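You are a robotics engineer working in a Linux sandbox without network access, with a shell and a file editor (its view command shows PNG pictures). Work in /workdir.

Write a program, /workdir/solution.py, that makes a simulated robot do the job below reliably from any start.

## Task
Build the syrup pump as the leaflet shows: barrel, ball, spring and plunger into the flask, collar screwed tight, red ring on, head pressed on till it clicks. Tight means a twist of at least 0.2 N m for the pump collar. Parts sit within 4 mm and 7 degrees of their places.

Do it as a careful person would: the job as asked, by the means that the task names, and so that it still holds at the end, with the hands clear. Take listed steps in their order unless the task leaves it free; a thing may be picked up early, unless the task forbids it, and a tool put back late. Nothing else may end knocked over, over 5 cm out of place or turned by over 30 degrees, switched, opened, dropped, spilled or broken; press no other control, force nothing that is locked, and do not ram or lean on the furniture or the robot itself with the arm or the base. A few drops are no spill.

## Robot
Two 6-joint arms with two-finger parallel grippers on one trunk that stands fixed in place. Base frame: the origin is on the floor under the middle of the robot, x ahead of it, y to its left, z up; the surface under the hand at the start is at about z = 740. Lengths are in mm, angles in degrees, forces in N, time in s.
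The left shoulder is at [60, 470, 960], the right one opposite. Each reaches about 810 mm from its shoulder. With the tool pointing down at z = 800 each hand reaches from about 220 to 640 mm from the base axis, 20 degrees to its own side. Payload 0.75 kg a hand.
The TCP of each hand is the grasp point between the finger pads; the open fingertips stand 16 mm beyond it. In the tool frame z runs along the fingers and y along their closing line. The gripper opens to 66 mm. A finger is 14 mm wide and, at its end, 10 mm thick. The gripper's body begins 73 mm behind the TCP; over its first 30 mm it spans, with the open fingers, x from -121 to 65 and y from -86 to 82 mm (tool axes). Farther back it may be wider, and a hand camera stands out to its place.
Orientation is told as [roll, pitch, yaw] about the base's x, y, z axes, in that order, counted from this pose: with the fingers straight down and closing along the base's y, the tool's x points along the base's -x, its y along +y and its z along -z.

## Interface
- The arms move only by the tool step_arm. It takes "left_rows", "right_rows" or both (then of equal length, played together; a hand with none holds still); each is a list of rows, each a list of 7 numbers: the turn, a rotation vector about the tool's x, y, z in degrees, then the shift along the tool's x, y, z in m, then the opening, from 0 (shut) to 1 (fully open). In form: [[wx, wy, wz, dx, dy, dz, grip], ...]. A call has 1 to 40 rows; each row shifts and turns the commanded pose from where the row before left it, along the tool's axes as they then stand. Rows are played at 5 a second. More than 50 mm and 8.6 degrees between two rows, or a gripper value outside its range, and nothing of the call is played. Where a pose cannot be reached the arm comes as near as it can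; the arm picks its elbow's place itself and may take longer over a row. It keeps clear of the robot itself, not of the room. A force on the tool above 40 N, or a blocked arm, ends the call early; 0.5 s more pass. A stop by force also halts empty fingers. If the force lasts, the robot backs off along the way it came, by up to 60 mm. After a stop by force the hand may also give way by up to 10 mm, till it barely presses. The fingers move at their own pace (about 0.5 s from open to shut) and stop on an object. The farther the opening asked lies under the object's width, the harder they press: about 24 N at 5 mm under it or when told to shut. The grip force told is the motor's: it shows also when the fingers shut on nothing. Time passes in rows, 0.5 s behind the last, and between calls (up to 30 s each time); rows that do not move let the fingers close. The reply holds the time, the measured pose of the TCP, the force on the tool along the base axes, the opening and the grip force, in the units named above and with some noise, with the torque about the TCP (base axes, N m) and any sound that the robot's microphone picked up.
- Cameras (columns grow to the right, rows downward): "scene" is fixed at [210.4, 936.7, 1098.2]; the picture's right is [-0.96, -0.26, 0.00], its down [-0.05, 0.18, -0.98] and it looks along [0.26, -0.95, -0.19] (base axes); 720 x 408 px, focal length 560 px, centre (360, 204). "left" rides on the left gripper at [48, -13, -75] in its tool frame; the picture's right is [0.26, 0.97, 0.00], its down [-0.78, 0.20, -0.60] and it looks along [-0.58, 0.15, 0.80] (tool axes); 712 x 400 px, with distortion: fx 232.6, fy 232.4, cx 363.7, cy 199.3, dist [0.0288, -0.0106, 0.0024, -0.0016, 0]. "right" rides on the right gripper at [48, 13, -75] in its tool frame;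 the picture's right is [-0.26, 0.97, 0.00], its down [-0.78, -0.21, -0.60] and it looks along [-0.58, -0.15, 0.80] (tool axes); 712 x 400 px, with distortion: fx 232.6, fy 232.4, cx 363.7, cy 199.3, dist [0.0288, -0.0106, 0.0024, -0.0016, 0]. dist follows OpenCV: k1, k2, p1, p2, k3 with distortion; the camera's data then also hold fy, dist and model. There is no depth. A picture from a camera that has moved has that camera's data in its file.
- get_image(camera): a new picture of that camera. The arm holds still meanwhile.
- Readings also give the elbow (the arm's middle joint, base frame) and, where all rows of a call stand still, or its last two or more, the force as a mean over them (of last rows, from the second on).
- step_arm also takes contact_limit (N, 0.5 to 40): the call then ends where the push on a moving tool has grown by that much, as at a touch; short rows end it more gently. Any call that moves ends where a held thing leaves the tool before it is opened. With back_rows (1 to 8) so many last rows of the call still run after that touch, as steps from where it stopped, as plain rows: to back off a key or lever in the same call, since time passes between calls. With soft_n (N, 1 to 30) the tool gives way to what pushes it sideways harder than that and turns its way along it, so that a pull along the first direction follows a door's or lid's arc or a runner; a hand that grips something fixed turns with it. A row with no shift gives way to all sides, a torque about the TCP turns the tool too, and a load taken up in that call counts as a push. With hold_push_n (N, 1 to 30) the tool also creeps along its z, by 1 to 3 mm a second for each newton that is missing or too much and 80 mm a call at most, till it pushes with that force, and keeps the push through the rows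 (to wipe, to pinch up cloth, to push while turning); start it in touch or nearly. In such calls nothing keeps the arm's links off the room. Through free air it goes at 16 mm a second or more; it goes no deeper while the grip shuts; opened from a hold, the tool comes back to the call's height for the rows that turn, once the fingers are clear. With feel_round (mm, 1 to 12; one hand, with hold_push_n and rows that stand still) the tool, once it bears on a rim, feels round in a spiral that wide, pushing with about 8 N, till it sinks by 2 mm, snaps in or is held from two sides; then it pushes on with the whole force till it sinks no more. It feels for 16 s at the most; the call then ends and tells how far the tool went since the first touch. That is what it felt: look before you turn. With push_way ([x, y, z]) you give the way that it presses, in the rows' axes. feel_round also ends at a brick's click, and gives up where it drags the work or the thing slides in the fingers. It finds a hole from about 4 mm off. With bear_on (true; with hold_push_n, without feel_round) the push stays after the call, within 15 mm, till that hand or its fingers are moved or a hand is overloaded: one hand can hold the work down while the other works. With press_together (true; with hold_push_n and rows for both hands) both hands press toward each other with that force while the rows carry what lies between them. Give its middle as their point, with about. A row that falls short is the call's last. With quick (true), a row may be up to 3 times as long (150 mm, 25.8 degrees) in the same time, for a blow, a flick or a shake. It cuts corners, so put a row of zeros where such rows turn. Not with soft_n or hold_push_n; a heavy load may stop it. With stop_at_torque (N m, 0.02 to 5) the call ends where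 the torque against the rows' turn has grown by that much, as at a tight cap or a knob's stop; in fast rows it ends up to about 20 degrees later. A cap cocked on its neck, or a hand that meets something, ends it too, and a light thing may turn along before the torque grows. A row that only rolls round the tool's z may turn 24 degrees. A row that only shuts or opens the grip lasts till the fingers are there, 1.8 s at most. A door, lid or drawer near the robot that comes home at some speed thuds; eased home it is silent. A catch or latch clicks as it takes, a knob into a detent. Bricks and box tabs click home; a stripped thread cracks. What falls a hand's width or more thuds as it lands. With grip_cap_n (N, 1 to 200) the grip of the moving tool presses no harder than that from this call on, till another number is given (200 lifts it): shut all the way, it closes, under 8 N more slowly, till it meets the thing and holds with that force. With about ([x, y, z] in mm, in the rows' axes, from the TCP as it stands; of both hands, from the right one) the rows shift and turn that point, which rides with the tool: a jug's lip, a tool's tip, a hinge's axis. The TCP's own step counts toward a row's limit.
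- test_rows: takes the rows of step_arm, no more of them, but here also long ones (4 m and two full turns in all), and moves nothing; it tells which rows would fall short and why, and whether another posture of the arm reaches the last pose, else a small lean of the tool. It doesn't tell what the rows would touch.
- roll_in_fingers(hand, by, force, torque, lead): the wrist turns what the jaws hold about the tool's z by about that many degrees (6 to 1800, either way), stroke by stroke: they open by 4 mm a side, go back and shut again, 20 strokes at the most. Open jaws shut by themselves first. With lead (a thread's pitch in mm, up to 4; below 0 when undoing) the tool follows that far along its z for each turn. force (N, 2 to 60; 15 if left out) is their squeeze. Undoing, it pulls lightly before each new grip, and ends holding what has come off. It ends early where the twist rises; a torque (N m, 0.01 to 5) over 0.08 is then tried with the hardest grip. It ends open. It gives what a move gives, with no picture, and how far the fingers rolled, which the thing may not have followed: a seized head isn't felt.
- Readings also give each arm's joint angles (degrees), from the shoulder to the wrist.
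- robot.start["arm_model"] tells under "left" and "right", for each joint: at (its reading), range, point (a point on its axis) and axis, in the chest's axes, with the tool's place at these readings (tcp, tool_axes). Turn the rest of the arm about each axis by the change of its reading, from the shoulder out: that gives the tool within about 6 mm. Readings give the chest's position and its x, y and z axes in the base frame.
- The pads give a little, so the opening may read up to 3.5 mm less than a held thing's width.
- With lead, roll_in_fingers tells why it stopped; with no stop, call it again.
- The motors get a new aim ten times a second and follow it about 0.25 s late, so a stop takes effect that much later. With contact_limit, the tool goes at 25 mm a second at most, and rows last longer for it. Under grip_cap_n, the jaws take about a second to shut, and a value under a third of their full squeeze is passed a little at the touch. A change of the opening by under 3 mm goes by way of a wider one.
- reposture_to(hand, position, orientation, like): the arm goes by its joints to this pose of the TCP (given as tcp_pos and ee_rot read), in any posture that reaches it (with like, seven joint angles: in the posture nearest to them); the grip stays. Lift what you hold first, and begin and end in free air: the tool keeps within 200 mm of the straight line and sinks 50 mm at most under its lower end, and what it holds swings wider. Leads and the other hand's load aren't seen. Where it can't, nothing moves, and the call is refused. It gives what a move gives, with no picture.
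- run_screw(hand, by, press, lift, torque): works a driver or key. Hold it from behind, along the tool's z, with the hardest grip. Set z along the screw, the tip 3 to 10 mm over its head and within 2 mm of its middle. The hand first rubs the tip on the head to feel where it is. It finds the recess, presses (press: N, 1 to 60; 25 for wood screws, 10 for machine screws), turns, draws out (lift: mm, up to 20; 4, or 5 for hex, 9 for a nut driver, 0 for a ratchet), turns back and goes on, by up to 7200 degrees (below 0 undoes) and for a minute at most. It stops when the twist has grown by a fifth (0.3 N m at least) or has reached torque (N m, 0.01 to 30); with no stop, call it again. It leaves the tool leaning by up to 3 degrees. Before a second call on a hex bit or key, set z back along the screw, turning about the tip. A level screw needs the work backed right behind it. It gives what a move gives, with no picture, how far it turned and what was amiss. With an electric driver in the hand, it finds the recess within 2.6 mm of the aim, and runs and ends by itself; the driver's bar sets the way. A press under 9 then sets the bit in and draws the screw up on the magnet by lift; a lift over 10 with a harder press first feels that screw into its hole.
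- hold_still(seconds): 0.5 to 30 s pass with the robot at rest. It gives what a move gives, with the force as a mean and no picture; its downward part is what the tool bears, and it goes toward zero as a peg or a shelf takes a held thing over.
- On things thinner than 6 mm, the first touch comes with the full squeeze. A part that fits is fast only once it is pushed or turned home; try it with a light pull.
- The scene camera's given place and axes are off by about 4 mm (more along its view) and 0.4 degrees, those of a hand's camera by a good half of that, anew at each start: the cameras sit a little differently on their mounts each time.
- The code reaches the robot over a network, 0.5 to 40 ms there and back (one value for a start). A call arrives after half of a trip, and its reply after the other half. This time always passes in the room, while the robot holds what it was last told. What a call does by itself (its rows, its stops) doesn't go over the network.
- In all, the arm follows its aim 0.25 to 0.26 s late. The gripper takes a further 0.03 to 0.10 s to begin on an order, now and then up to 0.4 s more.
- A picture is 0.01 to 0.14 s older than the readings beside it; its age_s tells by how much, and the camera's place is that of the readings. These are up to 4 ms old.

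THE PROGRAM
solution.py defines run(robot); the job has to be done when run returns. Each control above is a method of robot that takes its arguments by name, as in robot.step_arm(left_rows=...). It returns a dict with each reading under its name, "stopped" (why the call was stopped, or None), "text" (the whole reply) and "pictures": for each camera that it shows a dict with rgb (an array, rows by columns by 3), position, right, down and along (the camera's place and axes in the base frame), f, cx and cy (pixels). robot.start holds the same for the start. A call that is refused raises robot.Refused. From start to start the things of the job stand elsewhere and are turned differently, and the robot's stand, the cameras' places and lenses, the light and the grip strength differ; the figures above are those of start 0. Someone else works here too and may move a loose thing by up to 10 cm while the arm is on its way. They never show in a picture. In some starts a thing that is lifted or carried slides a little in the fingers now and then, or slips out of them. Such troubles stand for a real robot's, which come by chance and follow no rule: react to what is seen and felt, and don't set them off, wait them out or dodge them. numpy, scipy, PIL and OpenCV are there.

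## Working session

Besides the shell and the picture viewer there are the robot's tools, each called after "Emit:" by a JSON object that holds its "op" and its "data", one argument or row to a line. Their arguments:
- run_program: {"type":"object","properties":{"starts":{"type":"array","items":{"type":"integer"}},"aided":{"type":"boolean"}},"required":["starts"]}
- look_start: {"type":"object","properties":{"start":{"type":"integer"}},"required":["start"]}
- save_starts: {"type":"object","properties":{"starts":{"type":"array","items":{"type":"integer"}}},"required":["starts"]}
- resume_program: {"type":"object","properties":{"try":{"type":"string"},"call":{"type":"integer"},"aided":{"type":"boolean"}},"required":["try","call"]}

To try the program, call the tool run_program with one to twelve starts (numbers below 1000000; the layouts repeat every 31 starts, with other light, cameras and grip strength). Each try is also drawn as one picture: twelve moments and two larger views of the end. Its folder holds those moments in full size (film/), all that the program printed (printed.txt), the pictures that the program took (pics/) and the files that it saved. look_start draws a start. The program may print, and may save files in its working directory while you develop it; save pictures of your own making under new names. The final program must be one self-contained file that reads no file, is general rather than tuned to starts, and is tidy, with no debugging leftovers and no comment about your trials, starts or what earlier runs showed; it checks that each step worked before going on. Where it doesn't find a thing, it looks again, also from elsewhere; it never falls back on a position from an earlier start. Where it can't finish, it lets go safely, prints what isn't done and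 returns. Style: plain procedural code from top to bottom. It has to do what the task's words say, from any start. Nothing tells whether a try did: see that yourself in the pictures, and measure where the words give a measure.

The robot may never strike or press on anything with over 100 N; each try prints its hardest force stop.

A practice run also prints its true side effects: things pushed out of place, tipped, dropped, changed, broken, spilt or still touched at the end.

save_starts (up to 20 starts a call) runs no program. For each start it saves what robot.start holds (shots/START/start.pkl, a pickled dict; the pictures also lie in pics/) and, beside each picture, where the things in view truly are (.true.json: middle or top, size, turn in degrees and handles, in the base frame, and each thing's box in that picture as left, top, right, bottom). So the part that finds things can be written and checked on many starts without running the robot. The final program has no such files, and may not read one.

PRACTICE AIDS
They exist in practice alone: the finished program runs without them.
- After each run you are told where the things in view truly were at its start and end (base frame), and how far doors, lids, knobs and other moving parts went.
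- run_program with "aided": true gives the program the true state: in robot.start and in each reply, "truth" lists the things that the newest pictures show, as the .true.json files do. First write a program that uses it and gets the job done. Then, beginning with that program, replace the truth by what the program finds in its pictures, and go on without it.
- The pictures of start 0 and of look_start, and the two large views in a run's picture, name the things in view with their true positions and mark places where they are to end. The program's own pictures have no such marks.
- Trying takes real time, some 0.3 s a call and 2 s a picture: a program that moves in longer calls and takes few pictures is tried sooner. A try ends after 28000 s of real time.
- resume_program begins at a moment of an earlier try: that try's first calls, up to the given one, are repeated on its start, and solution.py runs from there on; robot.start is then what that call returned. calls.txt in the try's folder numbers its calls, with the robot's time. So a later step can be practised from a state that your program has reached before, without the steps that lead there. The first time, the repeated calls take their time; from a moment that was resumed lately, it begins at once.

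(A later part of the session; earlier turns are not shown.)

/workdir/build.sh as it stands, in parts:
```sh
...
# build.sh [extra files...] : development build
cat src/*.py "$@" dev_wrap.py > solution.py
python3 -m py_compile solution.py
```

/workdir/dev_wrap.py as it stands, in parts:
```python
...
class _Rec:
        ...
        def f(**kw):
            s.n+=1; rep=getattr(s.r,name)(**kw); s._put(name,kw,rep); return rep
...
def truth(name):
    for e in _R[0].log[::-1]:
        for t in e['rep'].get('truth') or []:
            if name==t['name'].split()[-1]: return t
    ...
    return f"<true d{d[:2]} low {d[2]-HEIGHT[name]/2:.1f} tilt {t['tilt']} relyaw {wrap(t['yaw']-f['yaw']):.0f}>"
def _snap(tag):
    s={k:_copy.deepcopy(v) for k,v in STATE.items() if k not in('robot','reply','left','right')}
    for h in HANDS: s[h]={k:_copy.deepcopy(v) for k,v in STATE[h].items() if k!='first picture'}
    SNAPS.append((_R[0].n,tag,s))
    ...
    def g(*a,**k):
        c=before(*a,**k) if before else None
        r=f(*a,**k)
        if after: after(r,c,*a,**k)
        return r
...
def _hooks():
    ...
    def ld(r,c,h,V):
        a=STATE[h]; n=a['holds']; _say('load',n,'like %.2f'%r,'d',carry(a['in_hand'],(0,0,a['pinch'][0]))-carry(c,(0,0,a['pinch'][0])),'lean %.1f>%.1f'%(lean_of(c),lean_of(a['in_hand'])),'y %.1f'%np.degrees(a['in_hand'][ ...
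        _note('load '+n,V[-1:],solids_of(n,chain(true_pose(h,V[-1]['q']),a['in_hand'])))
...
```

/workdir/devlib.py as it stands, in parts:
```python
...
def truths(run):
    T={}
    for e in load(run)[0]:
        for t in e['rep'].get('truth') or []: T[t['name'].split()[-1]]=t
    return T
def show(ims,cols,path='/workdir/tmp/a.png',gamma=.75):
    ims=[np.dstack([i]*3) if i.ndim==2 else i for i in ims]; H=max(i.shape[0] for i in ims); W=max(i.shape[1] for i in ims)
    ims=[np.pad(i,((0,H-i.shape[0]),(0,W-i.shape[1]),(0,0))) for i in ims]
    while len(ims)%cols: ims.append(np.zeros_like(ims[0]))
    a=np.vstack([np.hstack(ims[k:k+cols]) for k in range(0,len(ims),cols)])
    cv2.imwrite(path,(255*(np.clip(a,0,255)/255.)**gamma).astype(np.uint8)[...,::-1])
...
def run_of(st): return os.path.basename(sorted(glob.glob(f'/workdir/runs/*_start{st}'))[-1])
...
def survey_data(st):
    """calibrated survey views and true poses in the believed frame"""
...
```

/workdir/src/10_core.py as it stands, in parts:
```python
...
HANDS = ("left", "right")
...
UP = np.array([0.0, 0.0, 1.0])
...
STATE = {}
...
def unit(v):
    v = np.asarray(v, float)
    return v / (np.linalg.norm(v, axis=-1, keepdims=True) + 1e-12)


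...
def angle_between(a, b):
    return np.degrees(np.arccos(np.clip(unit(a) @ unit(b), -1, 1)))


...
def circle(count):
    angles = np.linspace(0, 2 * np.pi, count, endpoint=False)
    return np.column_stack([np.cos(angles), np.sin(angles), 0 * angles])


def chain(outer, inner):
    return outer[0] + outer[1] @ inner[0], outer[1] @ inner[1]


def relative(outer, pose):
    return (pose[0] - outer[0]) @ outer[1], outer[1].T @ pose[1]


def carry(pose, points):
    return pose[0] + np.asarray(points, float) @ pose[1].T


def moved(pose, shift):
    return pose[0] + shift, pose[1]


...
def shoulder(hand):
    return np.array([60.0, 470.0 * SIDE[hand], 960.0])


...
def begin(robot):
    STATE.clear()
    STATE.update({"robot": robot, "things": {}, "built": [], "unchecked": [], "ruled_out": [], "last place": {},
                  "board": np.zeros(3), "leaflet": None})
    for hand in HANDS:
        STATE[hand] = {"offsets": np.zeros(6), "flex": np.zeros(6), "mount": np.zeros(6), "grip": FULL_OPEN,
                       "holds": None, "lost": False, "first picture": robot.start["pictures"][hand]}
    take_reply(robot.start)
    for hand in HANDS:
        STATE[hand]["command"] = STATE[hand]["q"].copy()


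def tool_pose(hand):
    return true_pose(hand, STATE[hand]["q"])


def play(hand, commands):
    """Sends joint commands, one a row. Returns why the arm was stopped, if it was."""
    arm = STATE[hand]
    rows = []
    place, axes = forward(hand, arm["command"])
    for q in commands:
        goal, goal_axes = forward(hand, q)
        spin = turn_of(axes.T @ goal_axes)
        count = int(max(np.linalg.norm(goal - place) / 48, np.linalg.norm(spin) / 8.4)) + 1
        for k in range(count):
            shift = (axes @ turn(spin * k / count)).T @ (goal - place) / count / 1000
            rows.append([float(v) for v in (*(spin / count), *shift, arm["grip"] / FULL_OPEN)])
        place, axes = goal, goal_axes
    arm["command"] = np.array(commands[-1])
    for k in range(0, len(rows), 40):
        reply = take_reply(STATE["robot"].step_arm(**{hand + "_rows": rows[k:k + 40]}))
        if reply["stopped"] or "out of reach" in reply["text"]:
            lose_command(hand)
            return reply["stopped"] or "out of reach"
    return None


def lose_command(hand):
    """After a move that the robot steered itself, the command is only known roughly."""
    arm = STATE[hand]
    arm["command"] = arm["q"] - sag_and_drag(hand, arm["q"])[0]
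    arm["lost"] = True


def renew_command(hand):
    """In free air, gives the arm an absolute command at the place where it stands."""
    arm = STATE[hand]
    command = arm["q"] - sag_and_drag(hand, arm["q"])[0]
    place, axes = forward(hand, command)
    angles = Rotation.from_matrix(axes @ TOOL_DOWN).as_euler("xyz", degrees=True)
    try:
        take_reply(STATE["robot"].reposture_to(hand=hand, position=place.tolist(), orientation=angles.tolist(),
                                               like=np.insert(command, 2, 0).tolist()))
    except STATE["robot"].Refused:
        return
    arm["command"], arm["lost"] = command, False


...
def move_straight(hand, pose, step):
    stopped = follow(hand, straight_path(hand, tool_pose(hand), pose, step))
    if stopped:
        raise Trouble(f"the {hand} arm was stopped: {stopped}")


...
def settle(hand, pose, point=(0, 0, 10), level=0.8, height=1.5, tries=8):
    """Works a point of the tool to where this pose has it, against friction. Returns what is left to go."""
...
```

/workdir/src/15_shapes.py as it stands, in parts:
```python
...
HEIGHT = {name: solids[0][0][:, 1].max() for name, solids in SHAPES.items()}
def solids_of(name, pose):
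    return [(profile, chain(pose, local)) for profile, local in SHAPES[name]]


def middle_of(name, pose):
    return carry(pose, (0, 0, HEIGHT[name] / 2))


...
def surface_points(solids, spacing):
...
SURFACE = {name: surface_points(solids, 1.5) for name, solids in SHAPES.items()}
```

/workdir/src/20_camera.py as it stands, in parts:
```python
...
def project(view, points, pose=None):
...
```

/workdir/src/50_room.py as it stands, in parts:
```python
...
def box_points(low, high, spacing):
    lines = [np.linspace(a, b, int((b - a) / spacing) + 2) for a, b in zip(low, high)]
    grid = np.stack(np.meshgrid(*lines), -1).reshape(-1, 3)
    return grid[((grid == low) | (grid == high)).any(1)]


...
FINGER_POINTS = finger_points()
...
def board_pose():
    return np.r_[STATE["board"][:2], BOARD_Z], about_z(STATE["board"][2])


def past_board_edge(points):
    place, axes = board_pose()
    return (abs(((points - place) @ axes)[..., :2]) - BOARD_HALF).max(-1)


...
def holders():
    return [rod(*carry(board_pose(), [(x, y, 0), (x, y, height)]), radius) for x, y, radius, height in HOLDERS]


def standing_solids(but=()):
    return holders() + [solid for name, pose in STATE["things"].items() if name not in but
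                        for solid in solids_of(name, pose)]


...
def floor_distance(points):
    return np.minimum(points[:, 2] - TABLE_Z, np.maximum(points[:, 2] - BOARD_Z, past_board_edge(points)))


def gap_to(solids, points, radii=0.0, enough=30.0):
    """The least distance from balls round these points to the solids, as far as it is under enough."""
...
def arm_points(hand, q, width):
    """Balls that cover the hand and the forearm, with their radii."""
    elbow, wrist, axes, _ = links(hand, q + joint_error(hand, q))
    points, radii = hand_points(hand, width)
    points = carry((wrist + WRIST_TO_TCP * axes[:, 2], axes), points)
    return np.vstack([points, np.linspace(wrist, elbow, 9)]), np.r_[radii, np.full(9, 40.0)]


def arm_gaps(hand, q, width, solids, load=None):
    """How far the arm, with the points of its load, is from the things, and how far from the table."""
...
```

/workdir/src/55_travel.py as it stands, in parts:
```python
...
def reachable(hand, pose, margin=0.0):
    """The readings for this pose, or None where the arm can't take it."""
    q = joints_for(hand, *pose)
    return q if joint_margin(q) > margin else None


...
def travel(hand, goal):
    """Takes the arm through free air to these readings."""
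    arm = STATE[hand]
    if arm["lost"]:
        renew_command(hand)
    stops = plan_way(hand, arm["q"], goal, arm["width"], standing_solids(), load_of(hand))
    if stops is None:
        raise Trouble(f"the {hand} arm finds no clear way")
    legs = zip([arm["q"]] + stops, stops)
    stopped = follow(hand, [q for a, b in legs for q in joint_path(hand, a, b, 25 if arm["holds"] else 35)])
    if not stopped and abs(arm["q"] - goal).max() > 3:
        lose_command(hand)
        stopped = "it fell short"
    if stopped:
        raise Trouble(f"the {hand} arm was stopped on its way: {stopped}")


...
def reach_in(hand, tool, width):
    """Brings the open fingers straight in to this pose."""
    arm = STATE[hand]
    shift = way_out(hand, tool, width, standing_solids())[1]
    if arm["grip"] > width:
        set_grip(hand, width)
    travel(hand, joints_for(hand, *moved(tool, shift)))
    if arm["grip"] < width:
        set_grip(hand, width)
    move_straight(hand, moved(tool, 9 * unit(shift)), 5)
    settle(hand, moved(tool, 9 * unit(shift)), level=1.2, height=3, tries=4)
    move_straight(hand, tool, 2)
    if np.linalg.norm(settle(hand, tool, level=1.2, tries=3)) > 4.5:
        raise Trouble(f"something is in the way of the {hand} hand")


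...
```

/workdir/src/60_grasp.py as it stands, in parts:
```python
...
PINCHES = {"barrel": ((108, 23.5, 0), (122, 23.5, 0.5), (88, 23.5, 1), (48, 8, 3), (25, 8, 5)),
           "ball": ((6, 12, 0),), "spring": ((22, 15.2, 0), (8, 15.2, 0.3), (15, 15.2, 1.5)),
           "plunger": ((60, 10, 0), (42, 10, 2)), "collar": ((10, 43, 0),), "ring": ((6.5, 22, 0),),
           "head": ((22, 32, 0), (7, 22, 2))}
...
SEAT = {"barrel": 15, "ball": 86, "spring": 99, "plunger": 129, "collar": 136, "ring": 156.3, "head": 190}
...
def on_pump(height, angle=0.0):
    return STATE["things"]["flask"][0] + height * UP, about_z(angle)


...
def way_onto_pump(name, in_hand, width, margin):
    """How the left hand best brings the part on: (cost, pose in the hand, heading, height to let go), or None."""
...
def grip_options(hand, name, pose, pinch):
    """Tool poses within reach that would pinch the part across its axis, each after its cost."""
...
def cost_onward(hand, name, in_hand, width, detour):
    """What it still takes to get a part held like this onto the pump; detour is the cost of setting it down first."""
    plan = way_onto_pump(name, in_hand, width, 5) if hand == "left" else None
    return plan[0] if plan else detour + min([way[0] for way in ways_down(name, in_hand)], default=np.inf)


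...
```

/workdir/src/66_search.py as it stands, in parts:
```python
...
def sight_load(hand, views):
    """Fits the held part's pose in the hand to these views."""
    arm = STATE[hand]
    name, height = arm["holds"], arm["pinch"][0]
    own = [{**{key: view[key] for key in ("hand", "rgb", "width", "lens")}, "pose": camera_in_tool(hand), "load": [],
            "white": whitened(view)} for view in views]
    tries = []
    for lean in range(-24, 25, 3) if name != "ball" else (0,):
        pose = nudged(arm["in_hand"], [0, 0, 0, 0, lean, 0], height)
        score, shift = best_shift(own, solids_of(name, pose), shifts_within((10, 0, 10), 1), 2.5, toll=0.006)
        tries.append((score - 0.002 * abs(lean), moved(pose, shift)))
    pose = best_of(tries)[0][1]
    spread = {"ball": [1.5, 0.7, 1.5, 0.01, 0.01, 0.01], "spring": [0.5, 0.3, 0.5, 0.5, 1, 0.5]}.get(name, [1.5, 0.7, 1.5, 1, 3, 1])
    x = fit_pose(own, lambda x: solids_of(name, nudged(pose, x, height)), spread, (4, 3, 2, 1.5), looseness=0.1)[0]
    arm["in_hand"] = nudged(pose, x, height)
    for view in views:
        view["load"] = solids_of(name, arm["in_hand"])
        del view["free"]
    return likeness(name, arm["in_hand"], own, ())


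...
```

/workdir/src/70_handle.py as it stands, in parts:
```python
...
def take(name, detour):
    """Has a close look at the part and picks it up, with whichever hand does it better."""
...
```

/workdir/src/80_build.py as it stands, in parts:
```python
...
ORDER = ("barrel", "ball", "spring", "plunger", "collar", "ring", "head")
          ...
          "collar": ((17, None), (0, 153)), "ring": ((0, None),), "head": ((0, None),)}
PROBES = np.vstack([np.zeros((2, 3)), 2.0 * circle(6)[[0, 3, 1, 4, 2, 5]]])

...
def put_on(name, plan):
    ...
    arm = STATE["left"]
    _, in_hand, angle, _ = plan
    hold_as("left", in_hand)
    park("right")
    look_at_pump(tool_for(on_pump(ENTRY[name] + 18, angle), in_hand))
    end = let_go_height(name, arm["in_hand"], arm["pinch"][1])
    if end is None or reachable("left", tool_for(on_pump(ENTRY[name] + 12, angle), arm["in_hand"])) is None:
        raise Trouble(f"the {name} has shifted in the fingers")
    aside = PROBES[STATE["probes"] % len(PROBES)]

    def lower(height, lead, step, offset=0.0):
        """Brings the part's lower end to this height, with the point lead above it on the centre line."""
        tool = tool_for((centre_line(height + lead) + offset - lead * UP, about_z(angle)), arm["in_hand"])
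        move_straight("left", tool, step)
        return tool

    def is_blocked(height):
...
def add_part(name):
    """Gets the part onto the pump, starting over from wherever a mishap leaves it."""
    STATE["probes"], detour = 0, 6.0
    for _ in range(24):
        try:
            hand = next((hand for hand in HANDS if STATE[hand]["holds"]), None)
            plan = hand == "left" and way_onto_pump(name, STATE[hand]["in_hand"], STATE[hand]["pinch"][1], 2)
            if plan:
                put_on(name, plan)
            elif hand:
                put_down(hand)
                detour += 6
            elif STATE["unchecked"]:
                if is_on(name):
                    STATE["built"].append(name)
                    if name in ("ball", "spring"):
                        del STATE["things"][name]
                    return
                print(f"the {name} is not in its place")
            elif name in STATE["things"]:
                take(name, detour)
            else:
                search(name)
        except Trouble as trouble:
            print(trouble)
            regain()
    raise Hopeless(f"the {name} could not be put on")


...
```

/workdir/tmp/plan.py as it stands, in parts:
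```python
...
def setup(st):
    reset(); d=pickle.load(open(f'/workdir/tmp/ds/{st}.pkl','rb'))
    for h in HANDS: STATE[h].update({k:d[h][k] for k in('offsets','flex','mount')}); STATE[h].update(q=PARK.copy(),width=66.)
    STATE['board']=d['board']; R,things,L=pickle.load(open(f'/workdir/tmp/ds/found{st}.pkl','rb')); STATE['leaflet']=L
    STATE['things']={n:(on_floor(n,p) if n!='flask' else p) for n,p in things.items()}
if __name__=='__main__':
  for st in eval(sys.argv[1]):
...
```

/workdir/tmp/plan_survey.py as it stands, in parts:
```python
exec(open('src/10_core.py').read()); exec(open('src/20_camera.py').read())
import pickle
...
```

View /workdir/tmp/a.png

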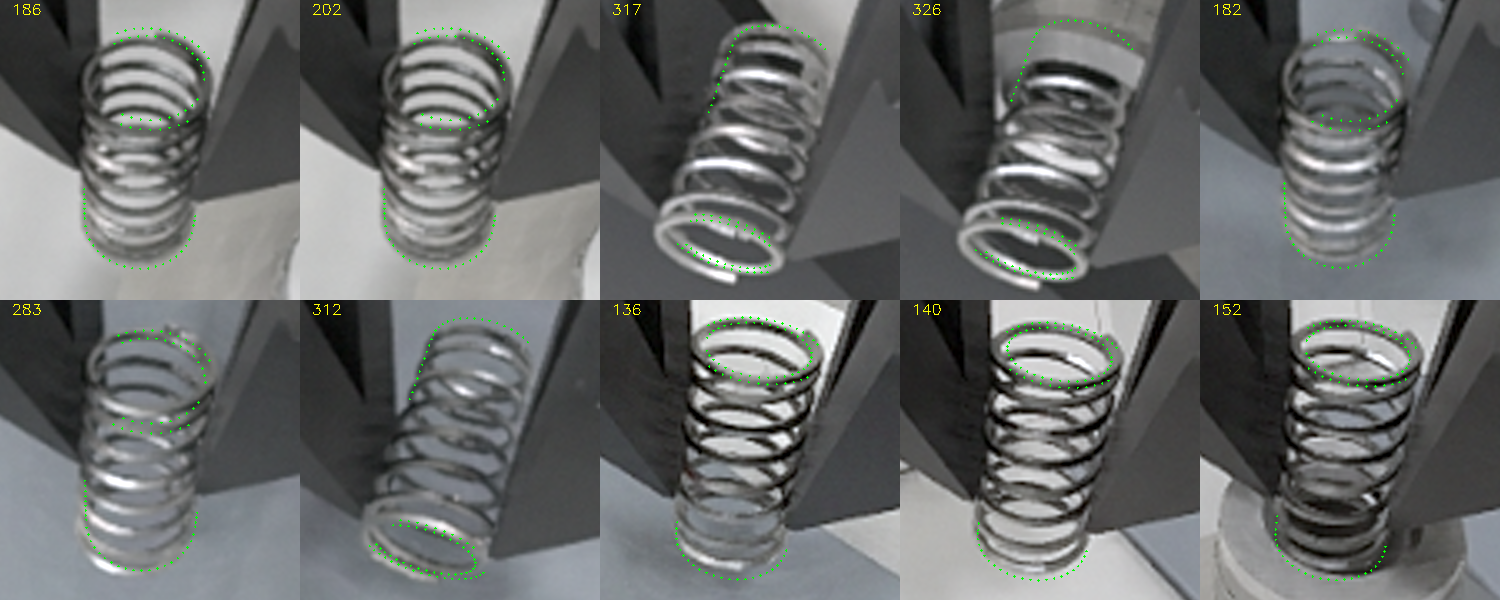

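```bash
cd /workdir; python3 - <<'E'
import re
def sub(f,a,b,n=1):
    s=open('src/'+f).read(); assert s.count(a)>=1,(f,a); open('src/'+f,'w').write(s.replace(a,b) if n==0 else s.replace(a,b,n))
sub('10_core.py','"holds": None, "lost": False,','"holds": None, "rows": 0,')
sub('10_core.py','    arm["command"] = np.array(commands[-1])\n','    arm["command"], arm["rows"] = np.array(commands[-1]), arm["rows"] + len(rows)\n')
sub('10_core.py','    arm["lost"] = True\n','    arm["rows"] = np.inf\n')
sub('10_core.py','arm["command"], arm["lost"] = command, False','arm["command"], arm["rows"] = command, 0')
sub('10_core.py','"""In free air, gives the arm an absolute command at the place where it stands."""','"""In free air, gives the arm an absolute command at the place where it stands: the sum of many rows drifts."""')
sub('55_travel.py','    if arm["lost"]:\n','    if arm["rows"] > 70:\n')
sub('55_travel.py','''    settle(hand, moved(tool, 9 * unit(shift)), level=1.2, height=3, tries=4)
    move_straight(hand, tool, 2)
    if np.linalg.norm(settle(hand, tool, level=1.2, tries=3)) > 4.5:''','''    settle(hand, moved(tool, 9 * unit(shift)), level=1.5, height=4, tries=4)
    move_straight(hand, tool, 2)
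    if np.linalg.norm(settle(hand, tool, level=1.5, height=1.8)) > 4.5:''')
sub('66_search.py','for lean in range(-24, 25, 3) if name != "ball" else (0,):','for lean in (0,) if name in ("ball", "spring") else range(-24, 25, 3):')
sub('66_search.py','"spring": [0.5, 0.3, 0.5, 0.5, 1, 0.5]}','"spring": [0.2, 0.2, 0.2, 0.01, 0.01, 0.01]}')
sub('80_build.py','PROBES = np.vstack([np.zeros((2, 3)), 2.0 * circle(6)[[0, 3, 1, 4, 2, 5]]])','PROBES = np.vstack([np.zeros((2, 3)), 1.8 * circle(3)])')
sub('80_build.py','aside = PROBES[STATE["probes"] % len(PROBES)]','aside = PROBES[STATE["probes"]]')
sub('80_build.py','''            plan = hand == "left" and way_onto_pump(name, STATE[hand]["in_hand"], STATE[hand]["pinch"][1], 2)
''','''            plan = hand == "left" and STATE["probes"] < len(PROBES) \\
                and way_onto_pump(name, STATE[hand]["in_hand"], STATE[hand]["pinch"][1], 2)
''')
sub('80_build.py','''                take(name, detour)
''','''                STATE["probes"] = 0
                take(name, detour)
''')
sub('80_build.py','''    STATE["probes"], detour = 0, 6.0
''','''    detour = 6.0
''')
s=open('dev_wrap.py').read()
s=s.replace("""'w',a['width'])""","""'w',a['width'],_inh(h,n))""")
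s=s.replace("def _snap(","""def _inh(h,n):
    t=truth(n)
    if not t: return ''
    P=chain(tool_pose(h),STATE[h]['in_hand']); c=carry(P,[19.5*(n=='head'),0,HEIGHT[n]/2])
    return f"<err {(c-t['centre']).round(1)} tilt {angle_between(P[1][:,2],UP):.0f}/{t['tilt']}>"
def _snap(""")
open('dev_wrap.py','w').write(s)
E
cat > tmp/top.py <<'E'
import sys; sys.path.insert(0,'/workdir/tmp')
from plan import *
ims=[]
for st in eval(sys.argv[1]):
    setup(st); im=np.full((520,520,3),255.); f=lambda p:(int(260-(p[1]-20)*.7),int(520-(p[0]-150)*.7))
    def dots(P,c):
        for p in P: cv2.circle(im,f(p),0,c,-1)
    dots(carry(board_pose(),box_points((-160,-135,0),(160,135,.01),5)[::1])[abs(past_board_edge(carry(board_pose(),box_points((-160,-135,0),(160,135,.01),5))))<1],(150,150,255))
    dots(carry(STATE['leaflet'],box_points((0,-210,0),(198,210,.01),8)),(200,200,200))
    for s in holders(): dots(surface_points([s],1.5),(0,0,255))
    for n,p in STATE['things'].items():
        dots(carry(p,SURFACE[n][::3]),(0,0,0)); cv2.putText(im,n[:3],f(middle_of(n,p)+[12,-12,0]),0,.4,(200,0,0),1)
    for h in HANDS:
        for r in(500,600,700): dots(shoulder(h)+r*circle(300),(0,160,0))
    cv2.putText(im,f'L{st%31}',(5,15),0,.6,(0,0,0),1); ims.append(im)
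    print(st%31,{n:(middle_of(n,p).round().tolist(),p[1][:,2].round(2).tolist(),p[1][:,0].round(2).tolist()) for n,p in STATE['things'].items() if n in sys.argv[2].split(',')})
show(ims,3,gamma=1)
E
./py tmp/top.py '[31,49,54,55,56,58]' head,barrel,spring
```

```text
0 {'head': ([598.0, -106.0, 763.0], [0.0, -0.0, 1.0], [-0.86, -0.52, 0.0]), 'barrel': ([459.0, 215.0, 752.0], [0.86, -0.5, 0.11], [0.09, -0.06, -0.99]), 'spring': ([413.0, -182.0, 755.0], [0.0, -0.0, 1.0], [1.0, -0.0, -0.0])}
18 {'head': ([488.0, -273.0, 755.0], [0.0, -0.0, -1.0], [-0.95, -0.3, -0.0]), 'barrel': ([476.0, 26.0, 760.0], [-0.07, -1.0, 0.07], [-0.01, -0.07, -1.0]), 'spring': ([368.0, -128.0, 763.0], [-0.0, 0.0, 1.0], [1.0, 0.0, 0.0])}
23 {'head': ([557.0, -182.0, 763.0], [-0.0, 0.0, 1.0], [-0.49, -0.87, -0.0]), 'barrel': ([628.0, -52.0, 755.0], [0.51, -0.86, 0.01], [0.01, -0.01, -1.0]), 'spring': ([508.0, -55.0, 763.0], [0.0, 0.0, 1.0], [1.0, -0.0, -0.0])}
24 {'head': ([376.0, -36.0, 763.0], [0.0, -0.0, 1.0], [1.0, 0.1, -0.0]), 'barrel': ([572.0, -38.0, 754.0], [0.91, -0.42, 0.02], [0.02, -0.01, -1.0]), 'spring': ([530.0, 48.0, 763.0], [0.0, -0.0, 1.0], [1.0, -0.0, -0.0])}
25 {'head': ([532.0, 125.0, 755.0], [-0.01, 0.97, 0.26], [0.98, 0.06, -0.19]), 'barrel': ([577.0, -143.0, 760.0], [0.37, -0.93, 0.0], [-0.0, -0.0, -1.0]), 'spring': ([424.0, -44.0, 763.0], [-0.0, -0.0, 1.0], [1.0, -0.0, 0.0])}
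27 {'head': ([370.0, 107.0, 755.0], [-0.0, -0.0, 1.0], [-0.81, -0.58, -0.0]), 'barrel': ([544.0, 99.0, 753.0], [-0.43, -0.9, 0.05], [-0.02, -0.05, -1.0]), 'spring': ([246.0, -279.0, 748.0], [-0.08, -1.0, 0.0], [-0.0, -0.0, -1.0])}
```

View /workdir/tmp/a.png

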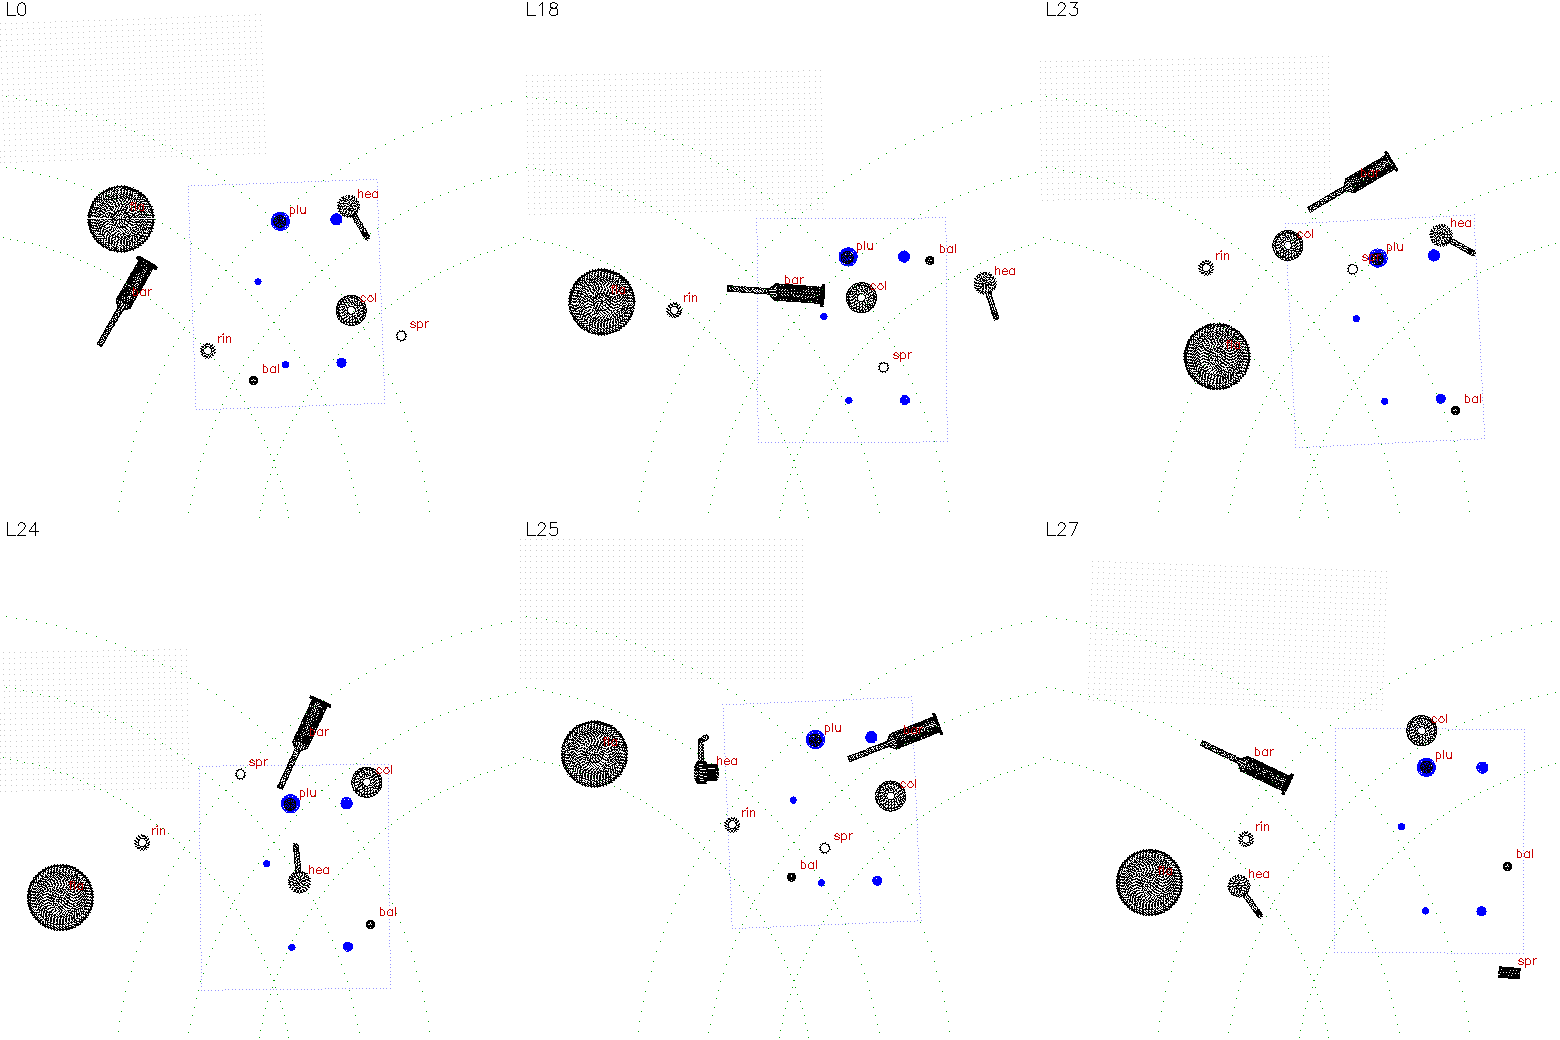

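```bash
cd /workdir; cat > tmp/why.py <<'E'
import sys; sys.path.insert(0,'/workdir/tmp')
from plan import *
from collections import Counter
def prep(st,n):
    setup(st); T=STATE['things']
    for m in ORDER[:ORDER.index(n)]:
        T[m]=on_pump(SEAT[m]); STATE['built'].append(m)
        if m in('ball','spring'): del T[m]
    return T
def why(hand,name,pose,tool,width,opening):
    others,own=standing_solids(but=(name,)),solids_of(name,pose); g=[]
    for lift,apart in((0,opening),(0,width),(12,opening),(24,opening),(40,opening)):
        q=reachable(hand,moved(tool,lift*UP),-1)
        if q is None: return 'reach',0
        a,b=arm_gaps(hand,q,apart,others); points,radii=arm_points(hand,q,apart); c=(floor_distance(points)-radii)[2*len(FINGER_POINTS):].min(); d=gap_to(own,points,radii,4)
        if b<1: return 'table',b
        if a<-2: return 'things',a
        if c<3: return 'body',c
        if d<min((apart-width)/2-1,3): return f'own{lift}{"o" if apart>width else "c"}',d
        g.append(a)
    return 'ok',min(g)
if __name__=='__main__':
  for st,n in eval(sys.argv[1]):
    T=prep(st,n); print('L',st%31,n)
    for h in HANDS:
        for p in PINCHES[n]:
            O=grip_options(h,n,T[n],p); R=[why(h,n,T[n],t,p[1],p[1]+9) for c,t in O]
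            on=[cost_onward(h,n,relative(t,T[n]),p[1],6) for (c,t),r in zip(O,R) if r[0]=='ok'][:400:3]
            print(' ',h,p,len(O),{k:(v,round(float(max(r[1] for r in R if r[0]==k)),1)) for k,v in Counter(r[0] for r in R).items()},'onward',min(on,default=None))
E
./py tmp/why.py "[(31,'head'),(49,'head'),(56,'head'),(58,'spring'),(54,'barrel'),(55,'barrel')]"
```

```text
L 0 head
  left (22, 32, 0) 0 {} onward None
  left (7, 22, 2) 0 {} onward None
  right (22, 32, 0) 179 {'things': (123, -2.0), 'own0o': (24, 3.0), 'ok': (4, -0.8), 'table': (28, 0.8)} onward 7.66667207000111
  right (7, 22, 2) 107 {'things': (63, -2.1), 'own0o': (10, -0.5), 'table': (32, -5.2), 'body': (2, 2.8)} onward None
L 18 head
  left (22, 32, 0) 0 {} onward None
  left (7, 22, 2) 0 {} onward None
  right (22, 32, 0) 537 {'own0o': (205, 3.0), 'table': (97, 0.6), 'ok': (230, 30.0), 'reach': (2, 0.0), 'things': (3, -4.3)} onward inf
  right (7, 22, 2) 714 {'table': (81, 0.1), 'own0o': (627, 2.0), 'things': (6, -2.6)} onward None
L 25 head
  left (22, 32, 0) 149 {'own0o': (51, 2.4), 'things': (68, -2.8), 'table': (21, -0.9), 'own12o': (9, 0.5)} onward None
  left (7, 22, 2) 116 {'own0o': (45, 2.9), 'things': (47, -2.1), 'table': (22, -1.1), 'own12o': (2, 2.0)} onward None
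  right (22, 32, 0) 0 {} onward None
  right (7, 22, 2) 0 {} onward None
L 27 spring
  left (22, 15.2, 0) 0 {} onward None
  left (8, 15.2, 0.3) 0 {} onward None
  left (15, 15.2, 1.5) 0 {} onward None
  right (22, 15.2, 0) 45 {'things': (36, -4.8), 'table': (9, 0.6)} onward None
  right (8, 15.2, 0.3) 46 {'things': (37, -4.8), 'table': (9, 0.6)} onward None
  right (15, 15.2, 1.5) 45 {'things': (36, -4.8), 'table': (9, 0.6)} onward None
L 23 barrel
  left (108, 23.5, 0) 0 {} onward None
  left (122, 23.5, 0.5) 0 {} onward None
  left (88, 23.5, 1) 0 {} onward None
  left (48, 8, 3) 0 {} onward None
  left (25, 8, 5) 12 {'things': (5, -4.8), 'table': (7, -2.7)} onward None
  right (108, 23.5, 0) 0 {} onward None
  right (122, 23.5, 0.5) 0 {} onward None
  right (88, 23.5, 1) 0 {} onward None
  right (48, 8, 3) 0 {} onward None
  right (25, 8, 5) 0 {} onward None
L 24 barrel
  left (108, 23.5, 0) 0 {} onward None
  left (122, 23.5, 0.5) 0 {} onward None
  left (88, 23.5, 1) 0 {} onward None
  left (48, 8, 3) 45 {'table': (26, 0.7), 'things': (4, -2.2), 'ok': (1, -0.8), 'own12o': (13, 2.9), 'body': (1, 1.6)} onward 8.826005165528713
  left (25, 8, 5) 0 {} onward None
  right (108, 23.5, 0) 15 {'things': (5, -3.0), 'own12o': (10, 1.1)} onward None
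  right (122, 23.5, 0.5) 11 {'own12o': (6, 0.2), 'things': (4, -2.9), 'table': (1, -5.8)} onward None
  right (88, 23.5, 1) 21 {'things': (9, -2.1), 'own12o': (10, 1.3), 'table': (2, -3.5)} onward None
  right (48, 8, 3) 47 {'table': (47, 0.8)} onward None
  right (25, 8, 5) 0 {} onward None
```

```bash
cd /workdir; cat > tmp/stand.py <<'E'
from devlib import *
V,T=survey_data(58); ims=[]
for v in V:
    P=np.array([[190,y,850] for y in range(-600,600,20)]); Q=np.array([[190,y,740] for y in range(-600,600,20)])
    ok=(P-v['pose'][0])@v['pose'][1][:,2]>30; u=project(v,P[ok])
    if ((u>0)&(u<[712,300])).all(1).sum()<8: continue
    im=np.clip(v['rgb']*1.8,0,255).copy()
    for p in u: cv2.circle(im,tuple(np.round(p).astype(int).tolist()),2,(0,255,0),-1)
    for p in project(v,Q[(Q-v['pose'][0])@v['pose'][1][:,2]>30]): cv2.circle(im,tuple(np.round(p).astype(int).tolist()),2,(255,0,0),-1)
    cv2.putText(im,f"{v['n']} {v['pose'][0].round()}",(5,15),0,.5,(255,255,0),1); ims.append(im)
print(len(ims)); show(ims[:4],2,gamma=.6)
print(T['spring'],truths(run_of(58))['spring'])
E
./py tmp/stand.py; cat start0/pics/000_scene.json | head -30
```

```text
4
(array([ 238.94, -270.85,  747.  ]), array([[ 0.  ,  0.06,  1.  ],
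       [-0.  ,  1.  , -0.06],
       [-1.  ,  0.  ,  0.  ]])) {'name': 'pump spring', 'centre': [256.0, -269.0, 747.0], 'size': [16.0, 15.0, 30.0], 'yaw': 88.0, 'tilt': 90, 'foot_top_z': [740.0, 755.0]}
{"position": [210.4, 936.7, 1098.2], "right": [-0.9646, -0.2638, 0.0], "down": [-0.0498, 0.1823, -0.982], "along": [0.259, -0.9472, -0.189], "f": 560.5, "cx": 360.0, "cy": 204.0, "age_s": 0.033}
```

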